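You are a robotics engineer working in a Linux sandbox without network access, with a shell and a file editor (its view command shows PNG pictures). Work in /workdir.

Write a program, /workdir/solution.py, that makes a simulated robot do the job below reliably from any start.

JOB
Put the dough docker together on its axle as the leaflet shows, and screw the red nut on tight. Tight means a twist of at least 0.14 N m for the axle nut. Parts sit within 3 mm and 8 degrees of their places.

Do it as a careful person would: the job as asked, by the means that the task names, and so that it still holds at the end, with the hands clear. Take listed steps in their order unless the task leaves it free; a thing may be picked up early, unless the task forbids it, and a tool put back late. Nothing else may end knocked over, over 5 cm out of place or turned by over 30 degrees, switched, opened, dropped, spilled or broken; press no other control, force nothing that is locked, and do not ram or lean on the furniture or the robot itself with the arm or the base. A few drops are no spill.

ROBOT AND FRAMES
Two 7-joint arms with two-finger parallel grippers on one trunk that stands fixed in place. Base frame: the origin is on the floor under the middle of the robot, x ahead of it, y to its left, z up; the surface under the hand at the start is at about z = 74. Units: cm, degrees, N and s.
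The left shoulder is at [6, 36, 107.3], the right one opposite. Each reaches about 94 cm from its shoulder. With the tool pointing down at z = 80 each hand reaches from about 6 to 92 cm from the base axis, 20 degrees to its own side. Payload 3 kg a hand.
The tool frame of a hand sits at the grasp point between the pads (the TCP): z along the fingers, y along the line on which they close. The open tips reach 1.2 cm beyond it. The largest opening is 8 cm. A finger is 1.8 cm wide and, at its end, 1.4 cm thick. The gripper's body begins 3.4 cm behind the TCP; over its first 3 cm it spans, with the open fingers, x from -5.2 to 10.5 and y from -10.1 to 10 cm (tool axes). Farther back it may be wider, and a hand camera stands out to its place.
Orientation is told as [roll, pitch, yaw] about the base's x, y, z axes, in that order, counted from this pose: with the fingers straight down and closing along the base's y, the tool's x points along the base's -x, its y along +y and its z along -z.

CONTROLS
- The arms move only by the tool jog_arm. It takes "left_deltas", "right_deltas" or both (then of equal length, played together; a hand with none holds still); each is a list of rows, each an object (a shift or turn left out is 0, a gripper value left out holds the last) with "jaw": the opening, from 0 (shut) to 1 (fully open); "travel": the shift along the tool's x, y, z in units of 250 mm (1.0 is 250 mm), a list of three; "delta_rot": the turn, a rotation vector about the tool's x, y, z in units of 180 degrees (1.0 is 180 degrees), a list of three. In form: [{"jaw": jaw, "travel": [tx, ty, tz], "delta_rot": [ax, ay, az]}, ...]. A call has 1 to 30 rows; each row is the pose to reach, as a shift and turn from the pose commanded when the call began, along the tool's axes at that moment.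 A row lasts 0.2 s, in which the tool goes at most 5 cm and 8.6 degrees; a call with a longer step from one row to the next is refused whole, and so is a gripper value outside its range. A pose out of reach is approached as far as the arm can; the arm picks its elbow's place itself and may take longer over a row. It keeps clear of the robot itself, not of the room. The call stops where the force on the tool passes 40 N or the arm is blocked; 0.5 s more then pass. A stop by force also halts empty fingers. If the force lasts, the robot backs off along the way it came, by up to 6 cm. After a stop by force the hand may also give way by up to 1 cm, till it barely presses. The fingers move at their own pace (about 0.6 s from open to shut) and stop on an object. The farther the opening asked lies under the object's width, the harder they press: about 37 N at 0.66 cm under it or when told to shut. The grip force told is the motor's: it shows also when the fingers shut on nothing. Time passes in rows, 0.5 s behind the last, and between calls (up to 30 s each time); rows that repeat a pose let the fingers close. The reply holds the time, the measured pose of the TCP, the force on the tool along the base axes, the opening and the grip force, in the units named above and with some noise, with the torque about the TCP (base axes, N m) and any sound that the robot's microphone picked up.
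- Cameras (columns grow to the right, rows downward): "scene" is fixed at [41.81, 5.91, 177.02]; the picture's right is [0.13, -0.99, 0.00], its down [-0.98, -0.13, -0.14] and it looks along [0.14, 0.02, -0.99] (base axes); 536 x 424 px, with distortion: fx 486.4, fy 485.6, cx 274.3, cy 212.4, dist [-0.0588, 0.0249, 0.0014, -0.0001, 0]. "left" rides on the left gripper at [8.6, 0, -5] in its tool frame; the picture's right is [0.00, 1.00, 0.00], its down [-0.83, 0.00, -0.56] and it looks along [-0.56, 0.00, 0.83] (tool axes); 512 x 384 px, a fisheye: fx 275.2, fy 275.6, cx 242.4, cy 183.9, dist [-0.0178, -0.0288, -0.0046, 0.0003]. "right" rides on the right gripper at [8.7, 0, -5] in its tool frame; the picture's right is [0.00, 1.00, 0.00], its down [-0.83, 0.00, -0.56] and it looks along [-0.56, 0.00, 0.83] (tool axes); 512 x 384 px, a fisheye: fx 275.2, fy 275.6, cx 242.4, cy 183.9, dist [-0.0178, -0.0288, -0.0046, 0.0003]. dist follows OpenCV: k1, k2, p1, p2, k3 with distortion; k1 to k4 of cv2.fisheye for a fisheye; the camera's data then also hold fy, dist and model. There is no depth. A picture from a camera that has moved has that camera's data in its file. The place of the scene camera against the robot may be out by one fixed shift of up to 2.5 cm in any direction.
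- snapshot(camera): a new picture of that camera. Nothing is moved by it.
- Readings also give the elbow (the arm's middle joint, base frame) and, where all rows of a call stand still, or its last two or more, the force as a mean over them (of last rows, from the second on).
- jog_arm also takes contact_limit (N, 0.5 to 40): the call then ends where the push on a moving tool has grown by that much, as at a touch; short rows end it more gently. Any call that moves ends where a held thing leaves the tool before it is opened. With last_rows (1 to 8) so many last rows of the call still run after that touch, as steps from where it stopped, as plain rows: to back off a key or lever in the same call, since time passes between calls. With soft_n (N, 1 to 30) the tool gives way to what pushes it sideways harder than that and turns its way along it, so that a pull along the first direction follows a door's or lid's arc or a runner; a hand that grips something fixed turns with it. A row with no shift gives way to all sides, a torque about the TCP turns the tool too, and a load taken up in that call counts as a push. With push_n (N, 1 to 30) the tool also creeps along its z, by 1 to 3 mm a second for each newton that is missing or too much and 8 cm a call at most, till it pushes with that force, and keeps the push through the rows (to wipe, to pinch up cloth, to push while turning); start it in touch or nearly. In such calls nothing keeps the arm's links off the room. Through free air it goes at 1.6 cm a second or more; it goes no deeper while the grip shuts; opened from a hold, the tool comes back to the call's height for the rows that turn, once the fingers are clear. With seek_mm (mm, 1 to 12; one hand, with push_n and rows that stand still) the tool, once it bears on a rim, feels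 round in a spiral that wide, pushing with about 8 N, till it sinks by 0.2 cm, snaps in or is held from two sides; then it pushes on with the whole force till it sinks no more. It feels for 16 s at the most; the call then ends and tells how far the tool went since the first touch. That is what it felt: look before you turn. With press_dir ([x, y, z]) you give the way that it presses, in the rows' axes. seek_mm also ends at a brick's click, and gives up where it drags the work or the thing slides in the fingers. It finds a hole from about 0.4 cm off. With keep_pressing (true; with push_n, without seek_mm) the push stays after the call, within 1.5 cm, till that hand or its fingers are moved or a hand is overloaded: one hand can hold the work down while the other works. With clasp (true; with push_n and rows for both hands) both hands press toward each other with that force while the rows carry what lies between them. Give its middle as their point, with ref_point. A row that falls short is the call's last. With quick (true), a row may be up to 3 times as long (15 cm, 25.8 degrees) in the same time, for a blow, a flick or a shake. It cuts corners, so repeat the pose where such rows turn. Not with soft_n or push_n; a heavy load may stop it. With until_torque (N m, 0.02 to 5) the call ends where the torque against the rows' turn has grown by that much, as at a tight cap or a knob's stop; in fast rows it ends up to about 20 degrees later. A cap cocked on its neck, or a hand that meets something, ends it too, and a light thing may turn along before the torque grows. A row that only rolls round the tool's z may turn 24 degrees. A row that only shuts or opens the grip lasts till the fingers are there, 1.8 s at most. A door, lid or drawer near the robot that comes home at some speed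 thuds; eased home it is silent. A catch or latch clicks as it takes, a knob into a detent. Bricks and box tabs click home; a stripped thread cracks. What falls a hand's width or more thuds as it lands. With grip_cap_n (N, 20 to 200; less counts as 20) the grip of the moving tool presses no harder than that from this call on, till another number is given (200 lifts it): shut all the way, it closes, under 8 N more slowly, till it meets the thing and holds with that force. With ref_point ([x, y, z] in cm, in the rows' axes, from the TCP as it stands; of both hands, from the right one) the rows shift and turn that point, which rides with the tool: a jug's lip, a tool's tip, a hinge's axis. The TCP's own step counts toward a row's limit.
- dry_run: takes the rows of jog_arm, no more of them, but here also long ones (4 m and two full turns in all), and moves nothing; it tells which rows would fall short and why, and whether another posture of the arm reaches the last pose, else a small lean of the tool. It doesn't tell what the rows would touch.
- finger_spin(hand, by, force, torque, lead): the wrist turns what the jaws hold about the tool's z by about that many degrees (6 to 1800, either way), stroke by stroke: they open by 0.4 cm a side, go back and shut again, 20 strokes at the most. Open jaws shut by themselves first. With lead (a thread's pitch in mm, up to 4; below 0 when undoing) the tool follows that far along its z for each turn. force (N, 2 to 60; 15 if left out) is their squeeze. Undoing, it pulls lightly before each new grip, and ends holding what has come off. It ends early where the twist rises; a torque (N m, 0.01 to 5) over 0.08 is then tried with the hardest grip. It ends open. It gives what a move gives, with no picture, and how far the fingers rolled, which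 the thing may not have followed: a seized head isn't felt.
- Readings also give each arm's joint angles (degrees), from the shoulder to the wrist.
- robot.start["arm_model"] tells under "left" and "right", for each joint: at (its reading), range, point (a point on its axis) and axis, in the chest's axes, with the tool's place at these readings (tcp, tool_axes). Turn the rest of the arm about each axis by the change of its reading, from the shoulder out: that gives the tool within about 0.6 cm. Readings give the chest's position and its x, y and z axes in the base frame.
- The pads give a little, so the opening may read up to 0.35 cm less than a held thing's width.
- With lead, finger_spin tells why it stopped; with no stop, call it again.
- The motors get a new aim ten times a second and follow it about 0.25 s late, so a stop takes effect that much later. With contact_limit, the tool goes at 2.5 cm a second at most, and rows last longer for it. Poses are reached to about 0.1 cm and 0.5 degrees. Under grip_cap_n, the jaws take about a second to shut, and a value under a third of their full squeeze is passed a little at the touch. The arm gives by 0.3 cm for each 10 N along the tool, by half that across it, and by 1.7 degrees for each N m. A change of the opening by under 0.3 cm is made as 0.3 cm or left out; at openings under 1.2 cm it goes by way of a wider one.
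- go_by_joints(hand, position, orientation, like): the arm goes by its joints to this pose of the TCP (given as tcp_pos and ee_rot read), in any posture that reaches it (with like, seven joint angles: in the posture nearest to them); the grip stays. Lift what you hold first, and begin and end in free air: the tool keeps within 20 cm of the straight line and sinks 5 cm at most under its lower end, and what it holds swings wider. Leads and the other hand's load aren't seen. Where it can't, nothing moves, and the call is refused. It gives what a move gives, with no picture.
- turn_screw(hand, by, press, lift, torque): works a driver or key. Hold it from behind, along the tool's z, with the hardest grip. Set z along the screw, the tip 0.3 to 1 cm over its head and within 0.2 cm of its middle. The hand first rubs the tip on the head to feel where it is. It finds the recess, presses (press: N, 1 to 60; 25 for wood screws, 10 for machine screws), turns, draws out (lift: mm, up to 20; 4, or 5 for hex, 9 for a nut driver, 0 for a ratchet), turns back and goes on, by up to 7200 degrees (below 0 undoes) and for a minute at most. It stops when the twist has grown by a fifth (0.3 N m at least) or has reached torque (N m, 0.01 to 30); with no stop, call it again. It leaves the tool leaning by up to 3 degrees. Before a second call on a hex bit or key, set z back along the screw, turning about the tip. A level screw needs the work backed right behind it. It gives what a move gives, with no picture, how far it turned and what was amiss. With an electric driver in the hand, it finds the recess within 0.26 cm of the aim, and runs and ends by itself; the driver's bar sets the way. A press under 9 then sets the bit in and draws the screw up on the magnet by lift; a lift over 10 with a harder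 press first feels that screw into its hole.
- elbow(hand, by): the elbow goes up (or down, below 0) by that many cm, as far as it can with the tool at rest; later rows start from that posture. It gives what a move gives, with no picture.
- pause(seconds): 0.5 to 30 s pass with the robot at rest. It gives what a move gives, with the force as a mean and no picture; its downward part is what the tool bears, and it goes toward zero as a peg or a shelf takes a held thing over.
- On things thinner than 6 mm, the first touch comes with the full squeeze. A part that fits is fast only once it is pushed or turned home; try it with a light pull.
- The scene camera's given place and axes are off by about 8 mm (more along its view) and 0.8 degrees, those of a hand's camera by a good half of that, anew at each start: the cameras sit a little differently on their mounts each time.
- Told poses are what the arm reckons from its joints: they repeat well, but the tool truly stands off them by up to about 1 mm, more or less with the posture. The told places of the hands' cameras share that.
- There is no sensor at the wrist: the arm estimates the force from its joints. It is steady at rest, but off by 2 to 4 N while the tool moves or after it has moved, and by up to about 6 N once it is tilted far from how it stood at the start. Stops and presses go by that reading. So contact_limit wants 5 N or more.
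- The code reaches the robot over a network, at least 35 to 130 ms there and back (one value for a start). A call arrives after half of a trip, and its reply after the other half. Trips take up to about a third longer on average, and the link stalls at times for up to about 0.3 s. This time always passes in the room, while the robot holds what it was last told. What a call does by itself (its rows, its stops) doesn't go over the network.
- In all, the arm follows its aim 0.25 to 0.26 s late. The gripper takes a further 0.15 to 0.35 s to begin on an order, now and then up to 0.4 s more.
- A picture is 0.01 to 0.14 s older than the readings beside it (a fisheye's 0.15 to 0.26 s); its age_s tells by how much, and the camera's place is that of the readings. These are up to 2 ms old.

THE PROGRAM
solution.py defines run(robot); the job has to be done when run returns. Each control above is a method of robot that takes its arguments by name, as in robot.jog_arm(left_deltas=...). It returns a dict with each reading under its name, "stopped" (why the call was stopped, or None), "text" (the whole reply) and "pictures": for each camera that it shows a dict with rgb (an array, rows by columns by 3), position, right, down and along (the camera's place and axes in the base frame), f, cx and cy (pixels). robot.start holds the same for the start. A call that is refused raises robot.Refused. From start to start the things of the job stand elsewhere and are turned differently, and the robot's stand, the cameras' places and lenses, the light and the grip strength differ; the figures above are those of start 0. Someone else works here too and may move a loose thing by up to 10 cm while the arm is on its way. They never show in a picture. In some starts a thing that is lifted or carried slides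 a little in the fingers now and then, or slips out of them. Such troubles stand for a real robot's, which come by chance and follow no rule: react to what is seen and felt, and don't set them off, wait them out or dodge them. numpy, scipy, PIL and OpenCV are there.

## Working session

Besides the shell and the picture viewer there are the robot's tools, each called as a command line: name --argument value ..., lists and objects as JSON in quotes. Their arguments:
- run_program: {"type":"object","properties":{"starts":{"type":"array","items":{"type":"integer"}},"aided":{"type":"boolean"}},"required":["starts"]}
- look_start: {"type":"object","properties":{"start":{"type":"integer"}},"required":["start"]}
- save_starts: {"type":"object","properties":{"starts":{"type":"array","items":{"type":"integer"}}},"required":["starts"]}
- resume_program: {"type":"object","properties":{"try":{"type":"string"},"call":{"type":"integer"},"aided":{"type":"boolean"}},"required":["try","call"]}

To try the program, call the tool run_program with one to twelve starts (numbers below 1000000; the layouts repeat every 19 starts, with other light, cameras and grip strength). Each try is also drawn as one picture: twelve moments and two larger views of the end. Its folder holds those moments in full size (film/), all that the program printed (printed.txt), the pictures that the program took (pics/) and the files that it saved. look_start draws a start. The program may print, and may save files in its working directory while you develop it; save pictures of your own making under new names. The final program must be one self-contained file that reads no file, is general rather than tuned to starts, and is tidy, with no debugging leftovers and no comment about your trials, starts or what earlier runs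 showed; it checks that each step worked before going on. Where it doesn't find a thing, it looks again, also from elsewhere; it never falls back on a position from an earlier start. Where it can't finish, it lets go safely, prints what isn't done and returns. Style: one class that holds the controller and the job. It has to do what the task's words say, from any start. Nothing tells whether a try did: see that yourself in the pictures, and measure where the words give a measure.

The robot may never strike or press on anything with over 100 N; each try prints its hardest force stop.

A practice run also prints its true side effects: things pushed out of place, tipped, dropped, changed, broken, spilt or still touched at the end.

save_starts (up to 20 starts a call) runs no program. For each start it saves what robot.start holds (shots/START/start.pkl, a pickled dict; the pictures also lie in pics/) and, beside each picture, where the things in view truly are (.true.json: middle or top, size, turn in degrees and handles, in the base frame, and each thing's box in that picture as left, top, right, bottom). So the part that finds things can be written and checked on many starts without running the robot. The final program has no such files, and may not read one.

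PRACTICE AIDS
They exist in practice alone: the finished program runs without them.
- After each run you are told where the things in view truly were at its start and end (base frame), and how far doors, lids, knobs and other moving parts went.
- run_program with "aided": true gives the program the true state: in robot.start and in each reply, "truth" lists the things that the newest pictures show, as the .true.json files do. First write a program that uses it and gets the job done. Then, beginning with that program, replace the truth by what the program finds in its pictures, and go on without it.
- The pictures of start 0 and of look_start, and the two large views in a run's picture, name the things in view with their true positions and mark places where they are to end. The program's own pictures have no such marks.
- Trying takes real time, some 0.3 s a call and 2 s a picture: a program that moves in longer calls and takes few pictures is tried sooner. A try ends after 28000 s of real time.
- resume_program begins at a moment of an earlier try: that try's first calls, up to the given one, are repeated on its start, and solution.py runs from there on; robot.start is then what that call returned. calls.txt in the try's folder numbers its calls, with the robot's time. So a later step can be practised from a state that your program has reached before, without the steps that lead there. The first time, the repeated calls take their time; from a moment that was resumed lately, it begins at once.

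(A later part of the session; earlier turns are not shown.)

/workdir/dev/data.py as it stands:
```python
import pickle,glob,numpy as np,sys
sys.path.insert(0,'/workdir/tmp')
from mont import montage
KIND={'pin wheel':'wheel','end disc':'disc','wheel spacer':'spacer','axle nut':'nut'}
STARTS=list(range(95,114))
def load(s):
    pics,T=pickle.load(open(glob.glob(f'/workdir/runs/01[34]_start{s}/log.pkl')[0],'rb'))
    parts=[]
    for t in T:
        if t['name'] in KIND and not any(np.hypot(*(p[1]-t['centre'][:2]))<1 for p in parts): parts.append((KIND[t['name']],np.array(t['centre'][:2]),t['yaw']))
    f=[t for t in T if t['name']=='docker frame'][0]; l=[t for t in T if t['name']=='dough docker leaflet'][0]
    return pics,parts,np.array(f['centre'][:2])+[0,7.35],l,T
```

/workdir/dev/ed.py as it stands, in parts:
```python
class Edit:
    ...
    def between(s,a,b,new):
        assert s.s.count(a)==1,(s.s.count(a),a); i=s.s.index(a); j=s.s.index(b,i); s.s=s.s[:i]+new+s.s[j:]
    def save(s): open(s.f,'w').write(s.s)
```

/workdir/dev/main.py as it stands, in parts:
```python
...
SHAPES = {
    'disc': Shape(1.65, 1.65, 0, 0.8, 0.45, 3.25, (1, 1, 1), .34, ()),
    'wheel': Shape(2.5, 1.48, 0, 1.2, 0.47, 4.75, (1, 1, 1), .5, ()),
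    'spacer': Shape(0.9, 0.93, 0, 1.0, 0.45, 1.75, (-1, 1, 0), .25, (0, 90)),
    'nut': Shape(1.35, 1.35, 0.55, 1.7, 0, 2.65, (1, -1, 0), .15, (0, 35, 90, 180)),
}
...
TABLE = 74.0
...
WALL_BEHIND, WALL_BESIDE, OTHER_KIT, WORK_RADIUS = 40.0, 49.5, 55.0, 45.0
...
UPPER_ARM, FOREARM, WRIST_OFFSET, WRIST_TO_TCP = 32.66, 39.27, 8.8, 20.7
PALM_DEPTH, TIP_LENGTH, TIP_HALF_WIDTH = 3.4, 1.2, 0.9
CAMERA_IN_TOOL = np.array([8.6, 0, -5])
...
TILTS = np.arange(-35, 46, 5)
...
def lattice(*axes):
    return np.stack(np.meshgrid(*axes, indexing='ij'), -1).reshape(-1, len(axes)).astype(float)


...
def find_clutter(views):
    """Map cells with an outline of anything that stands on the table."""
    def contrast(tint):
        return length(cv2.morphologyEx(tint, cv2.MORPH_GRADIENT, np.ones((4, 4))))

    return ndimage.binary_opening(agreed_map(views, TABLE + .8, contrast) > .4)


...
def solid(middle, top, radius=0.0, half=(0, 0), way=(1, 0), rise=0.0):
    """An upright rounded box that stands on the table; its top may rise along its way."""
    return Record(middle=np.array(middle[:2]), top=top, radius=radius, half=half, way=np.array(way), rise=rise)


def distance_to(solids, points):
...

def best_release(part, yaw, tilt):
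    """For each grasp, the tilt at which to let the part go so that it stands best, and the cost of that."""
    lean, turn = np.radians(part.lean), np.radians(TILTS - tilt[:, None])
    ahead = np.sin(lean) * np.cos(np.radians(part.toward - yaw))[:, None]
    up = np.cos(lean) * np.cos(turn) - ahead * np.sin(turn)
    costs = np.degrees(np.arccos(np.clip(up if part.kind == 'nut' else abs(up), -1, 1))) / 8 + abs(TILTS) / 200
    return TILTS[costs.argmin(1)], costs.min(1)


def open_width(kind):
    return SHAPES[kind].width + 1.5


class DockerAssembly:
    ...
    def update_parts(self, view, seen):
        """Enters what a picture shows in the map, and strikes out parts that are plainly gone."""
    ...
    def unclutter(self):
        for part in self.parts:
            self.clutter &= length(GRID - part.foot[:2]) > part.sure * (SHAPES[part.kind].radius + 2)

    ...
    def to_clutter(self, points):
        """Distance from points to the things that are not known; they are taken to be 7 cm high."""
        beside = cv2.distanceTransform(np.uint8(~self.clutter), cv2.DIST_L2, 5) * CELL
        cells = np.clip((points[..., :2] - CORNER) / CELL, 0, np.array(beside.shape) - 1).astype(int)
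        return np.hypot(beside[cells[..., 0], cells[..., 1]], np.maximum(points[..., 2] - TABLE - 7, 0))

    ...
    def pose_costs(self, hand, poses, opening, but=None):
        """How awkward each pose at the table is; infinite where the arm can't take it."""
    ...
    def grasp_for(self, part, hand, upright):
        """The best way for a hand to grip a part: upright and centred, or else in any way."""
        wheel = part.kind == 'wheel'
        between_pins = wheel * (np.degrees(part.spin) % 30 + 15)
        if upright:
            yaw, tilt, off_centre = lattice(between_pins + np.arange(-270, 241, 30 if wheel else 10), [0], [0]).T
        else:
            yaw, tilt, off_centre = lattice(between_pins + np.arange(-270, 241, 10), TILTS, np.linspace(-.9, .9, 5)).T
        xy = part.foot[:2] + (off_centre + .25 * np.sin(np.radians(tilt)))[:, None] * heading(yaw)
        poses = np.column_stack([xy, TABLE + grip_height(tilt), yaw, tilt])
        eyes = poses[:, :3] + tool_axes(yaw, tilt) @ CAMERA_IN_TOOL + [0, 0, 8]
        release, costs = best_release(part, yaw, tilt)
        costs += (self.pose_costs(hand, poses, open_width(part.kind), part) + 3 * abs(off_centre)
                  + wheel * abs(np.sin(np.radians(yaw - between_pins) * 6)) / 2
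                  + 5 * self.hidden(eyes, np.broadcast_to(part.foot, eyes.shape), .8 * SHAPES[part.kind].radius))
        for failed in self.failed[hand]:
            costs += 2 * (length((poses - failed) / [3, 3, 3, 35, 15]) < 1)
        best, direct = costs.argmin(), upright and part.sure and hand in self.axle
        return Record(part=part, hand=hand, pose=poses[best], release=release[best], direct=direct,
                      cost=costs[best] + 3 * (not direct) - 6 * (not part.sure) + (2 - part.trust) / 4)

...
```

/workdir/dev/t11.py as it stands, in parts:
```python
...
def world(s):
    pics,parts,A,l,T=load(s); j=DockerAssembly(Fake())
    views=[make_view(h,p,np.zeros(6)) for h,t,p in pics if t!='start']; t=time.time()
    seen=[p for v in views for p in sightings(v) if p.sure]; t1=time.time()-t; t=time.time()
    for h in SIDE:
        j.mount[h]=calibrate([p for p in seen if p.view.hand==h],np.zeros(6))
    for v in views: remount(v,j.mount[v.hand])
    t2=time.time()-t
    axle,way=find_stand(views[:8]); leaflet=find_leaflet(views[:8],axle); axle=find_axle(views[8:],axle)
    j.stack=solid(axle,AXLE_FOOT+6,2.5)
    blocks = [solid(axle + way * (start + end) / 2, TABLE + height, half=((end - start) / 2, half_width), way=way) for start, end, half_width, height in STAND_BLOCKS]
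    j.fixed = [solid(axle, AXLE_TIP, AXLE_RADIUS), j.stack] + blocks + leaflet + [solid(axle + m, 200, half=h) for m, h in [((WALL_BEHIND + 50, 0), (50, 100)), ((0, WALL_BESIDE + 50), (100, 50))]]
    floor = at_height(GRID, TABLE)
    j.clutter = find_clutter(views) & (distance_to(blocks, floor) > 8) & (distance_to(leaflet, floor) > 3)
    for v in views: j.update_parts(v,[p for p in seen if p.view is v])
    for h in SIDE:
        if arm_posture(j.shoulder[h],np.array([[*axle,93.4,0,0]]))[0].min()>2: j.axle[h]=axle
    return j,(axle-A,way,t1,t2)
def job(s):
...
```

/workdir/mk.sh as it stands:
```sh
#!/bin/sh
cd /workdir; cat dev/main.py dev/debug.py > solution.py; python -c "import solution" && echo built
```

```bash
cd /workdir && export OMP_NUM_THREADS=1 OPENBLAS_NUM_THREADS=1 && grep -h TRIAL runs/026*/log.txt | awk '{k=$4" "$7; n[k]++; if($8>0.05){s[k]++; m[k]+=$8}} END{for(k in n) print k, n[k], s[k]+0, s[k]?m[k]/s[k]:0}' | sort -n; grep -h "passed its limit" runs/026_start219/log.txt | cut -c1-200; python - <<'E'
import sys; sys.path.insert(0,'dev'); from ed import Edit; e=Edit()
e.between("        wheel = part.kind == 'wheel'\n","        xy = part.foot[:2] + (off_centre",'''        yaw, tilt, off_centre, costs = grips(part, upright)
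''')
e.rep("""        release, costs = best_release(part, yaw, tilt)
        costs += (self.pose_costs(hand, poses, open_width(part.kind), part) + 3 * abs(off_centre)
                  + wheel * abs(np.sin(np.radians(yaw - between_pins) * 6)) / 2
""","""        release, release_costs = best_release(part, yaw, tilt)
        costs += (release_costs + self.pose_costs(hand, poses, open_width(part.kind), part)
""")
e.rep("def best_release(part",'''def grips(part, upright):
    """Yaw, tilt, shift from the part's middle and cost of the ways to grip it."""
    shifts, tilts = ([0], [0]) if upright else (np.linspace(-1, 1, 5), TILTS)
    if part.kind != 'wheel':
        yaw, tilt, shift = lattice(range(-270, 241, 10), tilts, shifts).T
        return yaw, tilt, .9 * shift, 3 * abs(shift)
    # Upright pads centre a wheel on two pins each; a tilted pad is narrow and must meet a pin with its middle.
    turn, tilt, shift = lattice(range(-255, 256, 30 if upright else 15), tilts, shifts).T
    pin_tips = SHAPES['wheel'].radius * np.sin(np.radians(turn[:, None] % 30 + np.arange(-60, 61, 30)))
    shift *= SHAPES['wheel'].radius / 2
    meets = abs(pin_tips - shift[:, None]).min(1) < .75 - abs(tilt) / 60
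    return turn + np.degrees(part.spin) % 30, tilt, shift, np.where(meets, abs(shift) + 3 * (abs(tilt) > 30), np.inf)


def best_release(part''')
e.rep("TIP_HALF_WIDTH = 3.4, 1.2, 0.9","TIP_HALF_WIDTH = 3.4, 1.2, 0.65")
e.save()
s=open('dev/t11.py').read()
s=s.replace("""    j.clutter = find_clutter(views) & (distance_to(blocks, floor) > 8) & (distance_to(leaflet, floor) > 3)
    for v in views: j.update_parts(v,[p for p in seen if p.view is v])
""","""    for v in views: j.update_parts(v,[p for p in seen if p.view is v])
    j.clutter = find_clutter(views) & (distance_to(blocks, floor) > 8) & (distance_to(leaflet, floor) > 3); j.unclutter()
    t2=j.to_clutter(np.r_[axle+[7,-37],74])
""").replace("((0, WALL_BESIDE + 50), (100, 50))]]","((0, WALL_BESIDE + 50), (100, 50))]]+[solid(axle - (0, OTHER_KIT + 50), TABLE + 22, half=(100, 50))]")
open('dev/t11.py','w').write(s)
E
grep -n "TIP_HALF_WIDTH" dev/main.py; ./mk.sh; cd dev; time python t11.py
```

```text
0 -0.15 53 0 0
0 0 43 0 0
15 -0.15 46 0 0
15 0 43 0 0
30 -0.15 42 2 0.985
30 0 38 6 2.51
40 -0.15 42 19 3.25789
40 0 41 19 3.27632
 734   971.4 ! jog_arm left row 1 (left hand): the force on the tool passed its limit at 40 N (the readings are from after the stop) pos [54.31 25.98 75.29] w 5.61 {}
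41:PALM_DEPTH, TIP_LENGTH, TIP_HALF_WIDTH = 3.4, 1.2, 0.65
456:    return .25 + TIP_LENGTH * np.cos(np.radians(tilt)) + TIP_HALF_WIDTH * abs(np.sin(np.radians(tilt)))
built
95 12 [-0.9 -1. ] [ 0. -1.] t 7.4 0.7 ['left', 'right']
    MOVE spacer [54.2 -7.1] left [ 54.5  -6.9  75.6  30.  -20. ] direct False cost 6.9 room 1.2 t 4.6
96 13 [ 0.5 -1.2] [ 0. -1.] t 7.2 4.9 ['left', 'right']
    MOVE spacer [69.  -2.1] right [ 69.1  -2.1  75.6 180.  -20. ] direct False cost 6.5 room 1.0 t 4.3
97 12 [ 0.4 -0.3] [ 0. -1.] t 5.6 0.4 ['left', 'right']
    MOVE disc [84.2 13.5] left [ 84.2  13.5  75.5 -20.  -10. ] direct False cost 4.1 room 1.6 t 1.1
98 12 [ 1.1 -0.7] [ 0. -1.] t 6.3 0.7 ['left', 'right']
99 12 [ 1.2 -0.1] [ 0. -1.] t 4.6 0.6 ['left', 'right']
    MOVE spacer [80.2  5.7] left [ 80.2   5.8  75.5 -20.   -5. ] direct False cost 3.8 room 1.6 t 1.6
100 12 [-0.8  0.7] [ 0. -1.] t 7.3 0.4 ['left', 'right']
    MOVE wheel [85.5 -9.4] right [ 85.4  -9.5  75.6 197.2  20. ] direct False cost 5.4 room 1.3 t 4.3
    MOVE spacer [ 66.7 -12.9] right [ 66.6 -12.9  75.6   0.  -25. ] direct False cost 7.0 room 1.1 t 3.6
    MOVE wheel [85.9 -1. ] right [ 84.8  -1.8  75.6 214.3  25. ] direct False cost 9.1 room 1.0 t 0.5
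101 12 [0.2 0.6] [ 0. -1.] t 7.1 0.4 ['left', 'right']
    MOVE spacer [69.8  5.8] left [69.8  5.8 75.5  0.   0. ] direct True cost 0.6 room 1.8 t 0.3
102 12 [-0.6 -0.5] [ 0. -1.] t 5.5 0.6 ['left', 'right']
    MOVE wheel [76.4  0.2] left [ 76.4   0.2  75.5 -32.1   0. ] direct True cost 3.7 room 0.9 t 0.2
    wheel [91.2 24.4] left [ 90.2  25.4  75.6 -43.2 -30. ] direct False cost 6.9 room 1.3 spare [1.2] bend [42.5] t 0.4
103 12 [-0.1  1.1] [ 0. -1.] t 7.4 0.6 ['left', 'right']
104 12 [ 0.5 -0.5] [ 0. -1.] t 5.7 0.6 ['left', 'right']
    MOVE nut [70.7 14.7] left [70.7 14.7 75.5  0.   0. ] direct True cost 0.6 room 1.7 t 0.1
105 12 [0.7 1.2] [ 0. -1.] t 4.8 0.6 ['left', 'right']
    MOVE disc [80.7 -2.3] right [ 80.6  -2.3  75.6 170.   15. ] direct False cost 4.7 room 2.3 t 1.1
106 12 [0.7 0.4] [ 0. -1.] t 4.4 0.6 ['left', 'right']
    MOVE spacer [77.5 -0.8] right [ 77.5  -0.8  75.5 200.    5. ] direct False cost 4.2 room 1.7 t 8.8
    MOVE nut [60.9 -0.5] left [ 60.9  -0.5  75.5 -30.  -10. ] direct False cost 4.4 room 1.3 t 6.1
    MOVE disc [80.5  6.8] left [  80.4    6.8   75.5 -170.     5. ] direct False cost 4.6 room 1.3 t 1.6
107 12 [0.6 1. ] [ 0. -1.] t 5.3 0.6 ['left', 'right']
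    MOVE nut [69.4 15.8] left [69.4 15.8 75.5  0.   0. ] direct True cost 0.8 room 1.6 t 0.2
    MOVE disc [71.2 -0.3] right [ 71.2  -0.3  75.5 150.    0. ] direct True cost 5.0 room 0.6 t 4.0
108 12 [0.9 0.6] [ 0. -1.] t 7.0 0.6 ['left', 'right']
    MOVE disc [71.3 -5.7] right [ 71.4  -5.7  75.6 180.  -15. ] direct False cost 4.8 room 1.4 t 8.6
    MOVE disc [57.3 -5.1] left [ 57.2  -5.1  75.6   0.  -30. ] direct False cost 6.5 room 1.2 t 4.6
    spacer [ 57.6 -11.7] right [ 57.5 -11.8  75.6  40.  -20. ] direct False cost 5.9 room 1.3 spare [27.5] bend [5.4] t 1.8
109 12 [ 0.  -0.7] [ 0. -1.] t 5.4 0.6 ['left', 'right']
    spacer [ 69.5 -13.9] right [ 69.5 -14.   75.6  80.  -30. ] direct False cost 5.6 room 1.3 spare [15.7] bend [27.8] t 2.5
110 12 [-0.7  0.5] [ 0. -1.] t 6.4 0.7 ['left', 'right']
    MOVE wheel [70.1 13.1] left [  70.1   13.1   75.5 -159.     0. ] direct True cost 0.9 room 1.5 t 0.3
    MOVE spacer [71.5  5.9] left [  71.5    5.9   75.5 -150.     0. ] direct True cost 3.4 room 0.8 t 0.2
111 12 [1.4 0. ] [ 0. -1.] t 8.2 0.8 ['left', 'right']
112 12 [ 0.7 -0.5] [ 0. -1.] t 8.6 0.6 ['left', 'right']
    MOVE spacer [67.8 -2.8] right [ 68.8  -2.8  75.6 180.  -20. ] direct False cost 12.1 room 0.6 t 4.2
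113 12 [1.2 0. ] [ 0. -1.] t 7.8 0.4 ['left', 'right']
    MOVE spacer [ 71.5 -13.7] right [ 71.5 -13.7  75.6 170.  -15. ] direct False cost 4.7 room 1.6 t 7.1
    MOVE spacer [70.5 -5.1] right [ 70.6  -5.1  75.6 170.  -15. ] direct False cost 4.8 room 1.4 t 3.7
real	3m23.064s
user	6m9.981s
sys	0m5.695s
```

View /workdir/tmp/a.png

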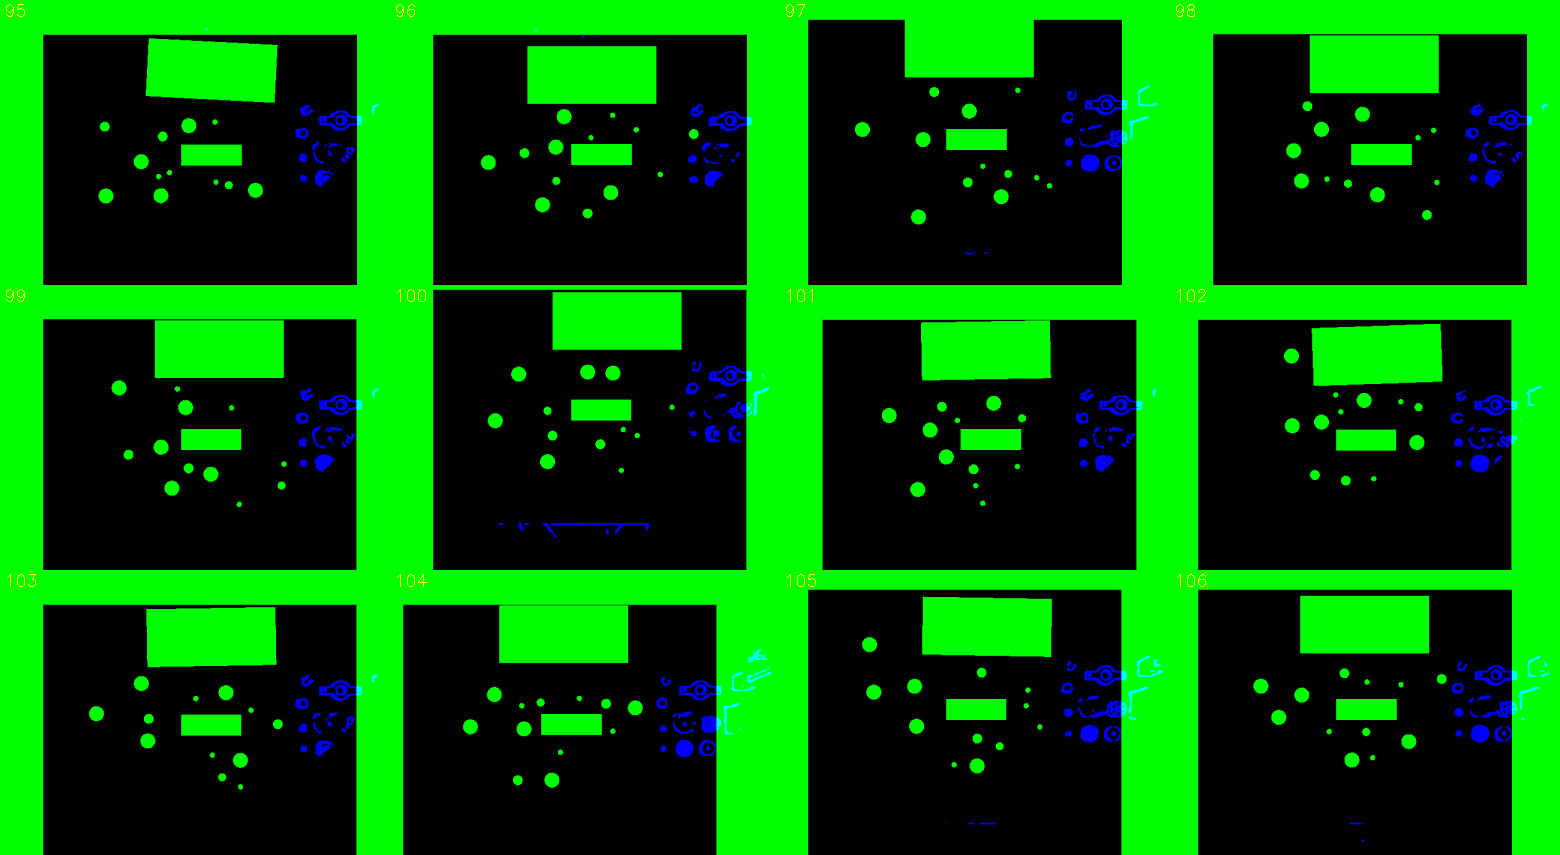

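```bash
cd /workdir && cat mk.sh && wc -l dev/main.py dev/debug.py && sed -n 1,330p dev/main.py
```

```text
#!/bin/sh
cd /workdir; cat dev/main.py dev/debug.py > solution.py; python -c "import solution" && echo built
 1010 dev/main.py
  109 dev/debug.py
 1119 total
"""Assembles the dough docker on its axle and screws the red nut on tight.

Lengths are in cm and in the base frame. A hand pose is (x, y, z, yaw, tilt): the tilt turns the
hand about the line on which its fingers close, camera side up.
"""
from collections import namedtuple
from types import SimpleNamespace as Record

import cv2
import numpy as np
from scipy import ndimage
from scipy.optimize import least_squares
from scipy.spatial.transform import Rotation

# The job
ORDER = ['disc'] + ['wheel', 'spacer'] * 4 + ['wheel', 'disc', 'nut']
# Outer and body radius, height of the body's underside and top, bore radius, width in the fingers,
# mix of colours that shows it best, misfit allowed in a picture, and the leans at which it can rest.
Shape = namedtuple('Shape', 'radius body under height bore width channel misfit leans')
SHAPES = {
    'disc': Shape(1.65, 1.65, 0, 0.8, 0.45, 3.25, (1, 1, 1), .34, ()),
    'wheel': Shape(2.5, 1.48, 0, 1.2, 0.47, 4.75, (1, 1, 1), .5, ()),
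    'spacer': Shape(0.9, 0.93, 0, 1.0, 0.45, 1.75, (-1, 1, 0), .25, (0, 90)),
    'nut': Shape(1.35, 1.35, 0.55, 1.7, 0, 2.65, (1, -1, 0), .15, (0, 35, 90, 180)),
}
BOSS_RADIUS = 0.65
TABLE = 74.0
AXLE_FOOT, THREAD_FOOT, AXLE_TIP = TABLE + 2.55, TABLE + 14.1, TABLE + 15.4
AXLE_RADIUS = 0.39
THREAD_PITCH_MM = 1.0
TIGHT_TORQUE = 0.22
# Blocks of the stand and frame: from and to (along the handle, from the axle), half width, height.
STAND_BLOCKS = [(-3.5, 16.6, 3.5, 2.2), (3.3, 5.2, 2.5, 6.2), (3.5, 16.1, 1.3, 9.6), (11.4, 13.9, 2.75, 9.3)]
LEAFLET_WIDTH, LEAFLET_DEPTH, LEAFLET_HEIGHT = 42.0, 19.3, 26.5
# Distances from the axle: to the walls, to the other kit's tall things, and as far as a part may stray.
WALL_BEHIND, WALL_BESIDE, OTHER_KIT, WORK_RADIUS = 40.0, 49.5, 55.0, 45.0

# The robot
SIDE = {'left': 1, 'right': -1}
UPPER_ARM, FOREARM, WRIST_OFFSET, WRIST_TO_TCP = 32.66, 39.27, 8.8, 20.7
PALM_DEPTH, TIP_LENGTH, TIP_HALF_WIDTH = 3.4, 1.2, 0.65
CAMERA_IN_TOOL = np.array([8.6, 0, -5])
FINGER_ROW = 245
TILTS = np.arange(-35, 46, 5)
EASY = 4  # the most that a grasp may cost and still count as easy
# Poses for the left hand; the right hand takes their mirror images.
PARK = (53, 35, 112, 0, 0)
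SURVEY = [(52, 22, 102, 0, 18), (68, 14, 102, 0, 12), (74, 24, 102, 0, -5), (68, 26, 102, -80, 15)]

# The map of the table
CELL = 0.2
CORNER = np.array([20.0, -65.0])
GRID = np.stack(np.mgrid[:475, :650], -1) * CELL + CORNER


def at_height(xy, z):
    z = np.broadcast_to(z, np.shape(xy)[:-1])
    return np.concatenate([xy, z[..., None]], -1)


def length(vectors):
    return np.linalg.norm(vectors, axis=-1)


def unit(vectors):
    return vectors / length(vectors)[..., None]


def heading(degrees):
    return np.stack([np.cos(np.radians(degrees)), np.sin(np.radians(degrees))], -1)


def lattice(*axes):
    return np.stack(np.meshgrid(*axes, indexing='ij'), -1).reshape(-1, len(axes)).astype(float)


# ---------------------------------------------------------------- hand cameras

def make_view(hand, picture, mount):
    """A picture with its camera; mount is the camera's shift and turn from where it is told to be."""
    axes = np.column_stack([picture['right'], picture['down'], picture['along']])
    warmth = np.log(cv2.blur(np.float32(picture['rgb']), (5, 5)) + 8) @ [1, 0, -1]
    mostly_table = np.s_[10:FINGER_ROW:8, 100:400:8]
    told = Record(hand=hand, rgb=picture['rgb'], lens=picture['dist'], told_eye=np.array(picture['position']),
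                  told_axes=axes, focal=np.array([picture['f'], picture['fy']]),
                  middle=np.array([picture['cx'], picture['cy']]),
                  white=np.median(picture['rgb'][mostly_table], (0, 1)) + 1,
                  brown=ndimage.binary_dilation(warmth > np.percentile(warmth[mostly_table], 30) + .2, iterations=3))
    return remount(told, mount)


def remount(view, mount):
    view.eye = view.told_eye + view.told_axes @ mount[:3]
    view.axes = view.told_axes @ Rotation.from_rotvec(mount[3:]).as_matrix()
    return view


def lens_stretch(view, angle):
    return np.polyval([*view.lens[::-1], 1], np.minimum(angle, 1.2) ** 2)


def project(view, points):
    local = (points - view.eye) @ view.axes
    off_axis = np.hypot(local[..., :1], local[..., 1:2]) + 1e-9
    angle = np.arctan2(off_axis, local[..., 2:])
    return view.middle + view.focal * local[..., :2] / off_axis * angle * lens_stretch(view, angle)


def rays(view, pixels):
    flat = (pixels - view.middle) / view.focal
    angle = radius = np.hypot(flat[..., :1], flat[..., 1:]) + 1e-9
    for _ in range(6):
        angle = radius / lens_stretch(view, angle)
    return np.concatenate([flat / radius * np.sin(angle), np.cos(angle)], -1) @ view.axes.T


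def in_frame(view, pixels, margin=1):
    return ((pixels > margin).all(-1) & (pixels[..., 1] < FINGER_ROW - margin)
            & (length(pixels - view.middle) < 245 - margin))


def tint_at(view, pixels):
    """Log colour at a 2D array of pixels, relative to the table's usual colour."""
    colour = cv2.remap(np.float32(view.rgb), np.float32(pixels), None, cv2.INTER_LINEAR)
    return np.log((colour + 8) / np.float32(view.white + 8))


def from_above(view, z):
    """The picture redrawn on GRID as if all things lay at height z, and where it is valid."""
    pixels = project(view, at_height(GRID, z))
    return tint_at(view, pixels), in_frame(view, pixels) & (length(GRID - view.eye[:2]) < 1.6 * (view.eye[2] - z))


# ---------------------------------------------------------------- finding the parts

def ring_mean(image, inner, outer, weight=np.ones_like):
    x, y = np.mgrid[-16:17, -16:17] * CELL
    ring = np.clip(np.minimum(np.hypot(x, y) - inner, outer - np.hypot(x, y)) / CELL + .5, 0, 1)
    return cv2.filter2D(image, -1, np.float32(ring * weight(np.arctan2(y, x)) / ring.sum()))


def colour_cues(tint):
    """How much each colour looks like a spacer, the nut or an end disc, from 0 to 1."""
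    redness = tint @ np.float32([1, -2, 1])
    darkness = -tint.mean(-1) - 1.5 * abs(tint[..., 0] - tint[..., 2]) - abs(redness)
    return {'spacer': np.clip(-redness / .5, 0, 1), 'nut': np.clip(redness / .6, 0, 1),
            'disc': np.clip(darkness / .35, 0, 1)}


def likely_parts(view):
    """Spots of a part's colour and size, and rings of twelve pins."""
    tint, valid = from_above(view, TABLE + .7)
    nearest = ndimage.distance_transform_edt(~valid[::2, ::2], return_distances=False, return_indices=True)
    table = cv2.medianBlur(np.uint8(np.clip(tint[::2, ::2][tuple(nearest)] * 80 + 160.5, 0, 255)), 35)
    tint = (tint - (cv2.resize(np.float32(table), valid.shape[::-1]) - 160) / 80) * valid[..., None]
    scores = {}
    for kind, cue in colour_cues(tint).items():
        shape = SHAPES[kind]
        scores[kind] = ring_mean(cue, shape.bore - .1, shape.body) - ring_mean(cue, shape.body + .4, shape.body + 1)
    light = tint.mean(-1)
    pins = (ring_mean(light, 1.7, 2.4, lambda angle: np.cos(12 * angle))
            + 1j * ring_mean(light, 1.7, 2.4, lambda angle: np.sin(12 * angle)))
    variance = ring_mean(light ** 2, 1.7, 2.4) - ring_mean(light, 1.7, 2.4) ** 2
    scores['wheel'] = 1.8 * abs(pins) / np.sqrt(abs(variance) + .001)
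    return [Record(kind=kind, foot=at_height(GRID[i, j], TABLE), spin=np.angle(pins[i, j]) / 12)
            for kind, score in scores.items()
            for i, j in np.argwhere(valid & (score > .55) & (score == ndimage.maximum_filter(score, 11)))]


def part_layers(shape, origin, slope, blur, spin, scale):
    """Soft masks of a part's surfaces for rays that pass origin + slope * height (x + iy, from its foot)."""
    def inside(depth):
        return .5 + .5 * np.tanh(depth / blur)

    top, bottom = origin + slope * (shape.height - .04), origin + slope * (shape.under + .04)
    share = (top.conj() * (top - bottom)).real / (abs(top - bottom) ** 2 + 1e-9)
    face = inside(shape.body * scale - abs(top))
    whole = inside(shape.body * scale - abs(top + (bottom - top) * np.clip(share, 0, 1)))
    ground = 1 - whole
    layers = [face, whole - face, ground, ground * origin.real, ground * origin.imag]
    if sum(shape.channel):
        shadow = np.exp(-np.maximum(abs(origin) - shape.body, 0) / .6)
        layers.append(ground * shadow)
    if shape.bore:
        mouth = inside(shape.bore - abs(top))
        layers += [mouth, mouth * inside(shape.bore - abs(bottom))]
    if shape.radius > shape.body:
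        level = origin + slope * shape.height / 2
        off_pin = abs(level) * abs((np.angle(level) - spin + np.pi / 12) % (np.pi / 6) - np.pi / 12)
        crown = inside(shape.radius - abs(level)) * inside(abs(level) - shape.body) * (1 - face)
        layers += [crown, crown * inside(.24 - .12 * (abs(level) - shape.body) - off_pin)]
    return np.column_stack(layers)


def match_shape(view, guess, margin, least_blur, sizing):
    """Matches the part's shape to the picture; None if it is not wholly in view."""
    shape = SHAPES[guess.kind]
    middle = guess.foot + [0, 0, shape.height / 2]
    pixel_size = length(middle - view.eye) / view.focal[0]
    span = int(1.3 * (shape.radius + .9) / pixel_size)
    steps = np.arange(-span, span + 1, 1 + span // 48)
    pixels = lattice(steps, steps) + project(view, middle).round()
    ray = rays(view, pixels)
    slope = (ray[:, 0] + 1j * ray[:, 1]) / ray[:, 2]
    origin = complex(*(view.eye - guess.foot)[:2]) + slope * (guess.foot[2] - view.eye[2])
    passes = np.minimum(abs(origin + slope * shape.under), abs(origin + slope * shape.height))
    near = passes < shape.radius + margin + 2 * pixel_size
    between_fingers = (abs(pixels - [view.middle[0], FINGER_ROW]) < [38, 70]).all(-1)
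    used = near & (in_frame(view, pixels) | between_fingers)
    if guess.kind != 'nut':
        used[used] = ~view.brown[tuple(pixels[used, ::-1].astype(int).T)]
    if used.sum() < max(.8 * near.sum(), 30):
        return None
    seen = view.rgb[tuple(pixels[used, ::-1].astype(int).T)] @ (shape.channel / view.white)

    def errors(x):
        layers = part_layers(shape, origin[used] - complex(*x[:2]), slope[used], max(1.4 * pixel_size, least_blur),
                             guess.spin + x[2], 1 + sizing * x[3])
        shades = np.linalg.solve(layers.T @ layers + 1e-3 * np.eye(layers.shape[1]), layers.T @ seen)
        return np.r_[(layers @ shades - seen) / (seen.std() + 1e-6), x[2:]]

    best = least_squares(errors, np.zeros(4), method='lm', xtol=1e-2, ftol=1e-3, max_nfev=60)
    foot = guess.foot + [*best.x[:2], 0]
    return Record(kind=guess.kind, foot=foot, spin=guess.spin + best.x[2], lean=0, toward=0, view=view,
                  pixel=project(view, foot + [0, 0, .7 * shape.height]),
                  misfit=best.fun.std(), oversize=best.x[3])


def fit_part(view, guess):
    """The part's exact place; it is sure if it matches one that lies flat and free. None if it is no such part."""
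    rough = match_shape(view, guess, .6, .2, False)
    part = rough and match_shape(view, rough, .3, 0, True)
    if not part or part.misfit > .7 or not -.4 < part.oversize < .3:
        return None
    part.sharp = part.misfit < SHAPES[part.kind].misfit
    part.sure = part.sharp and -.05 < part.oversize < .06
    if not part.sure:
        part.foot, part.spin = guess.foot, guess.spin
    return part


def sightings(view, expected=()):
    """The parts that a picture shows; it is searched all over, and closely where parts are expected."""
    seen = [part for part in (fit_part(view, guess) for guess in likely_parts(view)) if part]
    for guess in expected:
        if not any(length(part.foot - guess.foot) < 1 for part in seen):
            part = fit_part(view, guess)
            if part and part.sure and length(part.foot - guess.foot) < 1:
                seen.append(part)
    return seen


def find_lie(views, part):
    """Enters where and how a spacer or nut rests, if its outlines in several pictures agree on that."""
    shape, ways, outlines = SHAPES[part.kind], heading(np.arange(0, 360, 15)), []
    for view in views:
        pixels = np.stack(np.mgrid[-45:45:.5, -45:45:.5], -1) + project(view, part.foot + [0, 0, .8])
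        blobs = ndimage.label(colour_cues(tint_at(view, pixels))[part.kind] > .5)[0]
        blob = blobs == np.bincount(blobs[70:110, 70:110].ravel(), minlength=2)[1:].argmax() + 1
        if blob.any():
            outlines.append((view, (pixels[blob] @ ways.T).max(0)))
    if len(outlines) < 2:
        return
    rings = np.concatenate([at_height(radius * ways, z - (shape.under + shape.height) / 2) for radius, z in
                            [(shape.radius, shape.under), (shape.radius, shape.height), (BOSS_RADIUS, 0)]])
    fits = []
    for lean, toward in lattice(shape.leans, range(0, 360, 10)):
        body = Rotation.from_euler('yz', [lean, toward], degrees=True).apply(rings)
        body += part.foot - [0, 0, body[:, 2].min()]

        def errors(x):
            return np.ravel([(project(view, body + [*x[:2], 0]) @ ways.T).max(0) + np.tanh(x[2]) - outline
                             for view, outline in outlines])

        fit = least_squares(errors, np.zeros(3), method='lm', xtol=1e-2, ftol=1e-2)
        fits.append((np.sqrt(np.mean(fit.fun ** 2)), lean, toward, *fit.x[:2]))
    misfit, lean, toward, *shift = min(fits)
    if misfit < 1.5:
        part.foot, part.lean, part.toward, part.sure = part.foot + [*shift, 0], lean, toward, lean == 0


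def calibrate(seen, mount):
    """The camera mount with which all sightings of each part agree best. Moves the sightings to suit."""
    seen = sorted(seen, key=lambda part: length(part.foot - part.view.eye))
    for gate in (1.8, .5):
        groups = []
        for part in seen:
            same = [group for group in groups
                    if group[0].kind == part.kind and length(group[0].foot - part.foot) < gate]
            if same:
                same[0].append(part)
            else:
                groups.append([part])
        groups = [group for group in groups if len(group) > 1]
        if len(groups) < 3:
            break

        def errors(x):
            for view in {id(part.view): part.view for part in seen}.values():
                remount(view, x[:6])
            misses = [project(part.view, at_height(xy, TABLE + .7 * SHAPES[part.kind].height)) - part.pixel
                      for xy, group in zip(x[6:].reshape(-1, 2), groups) for part in group]
            return np.r_[np.ravel(misses), x[:3] / 2, x[3:6] / .04]

        first = np.r_[mount, np.ravel([group[0].foot[:2] for group in groups])]
        mount = least_squares(errors, first, loss='soft_l1', f_scale=.3, x_scale='jac', ftol=1e-4).x[:6]
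        for part in seen:
            ray, eye = rays(remount(part.view, mount), part.pixel), part.view.eye
            part.foot[:2] = (eye + ray * (TABLE + .7 * SHAPES[part.kind].height - eye[2]) / ray[2])[:2]
    return mount


# ---------------------------------------------------------------- finding the fixed things

def agreed_map(views, z, cue):
    """A map of cue(tint) at height z that most of the views bear out."""
    layers = []
    for view in views:
        tint, valid = from_above(view, z)
        layers.append(np.where(ndimage.binary_erosion(valid, iterations=4), cue(tint), np.inf))
    layers = np.sort(layers, 0)
    count = np.isfinite(layers).sum(0)
    return np.float32(np.where(count > 1, np.take_along_axis(layers, count[None] // 3, 0)[0], 0))


def best_box(image, size, margin, angles):
    """Score, middle and turn of the box (its size along y and x when unturned) that stands out most."""
    inner = np.round(np.array(size) / CELL / 2).astype(int) * 2 + 1
    outer = inner + 2 * round(margin / CELL)
    found = []
```

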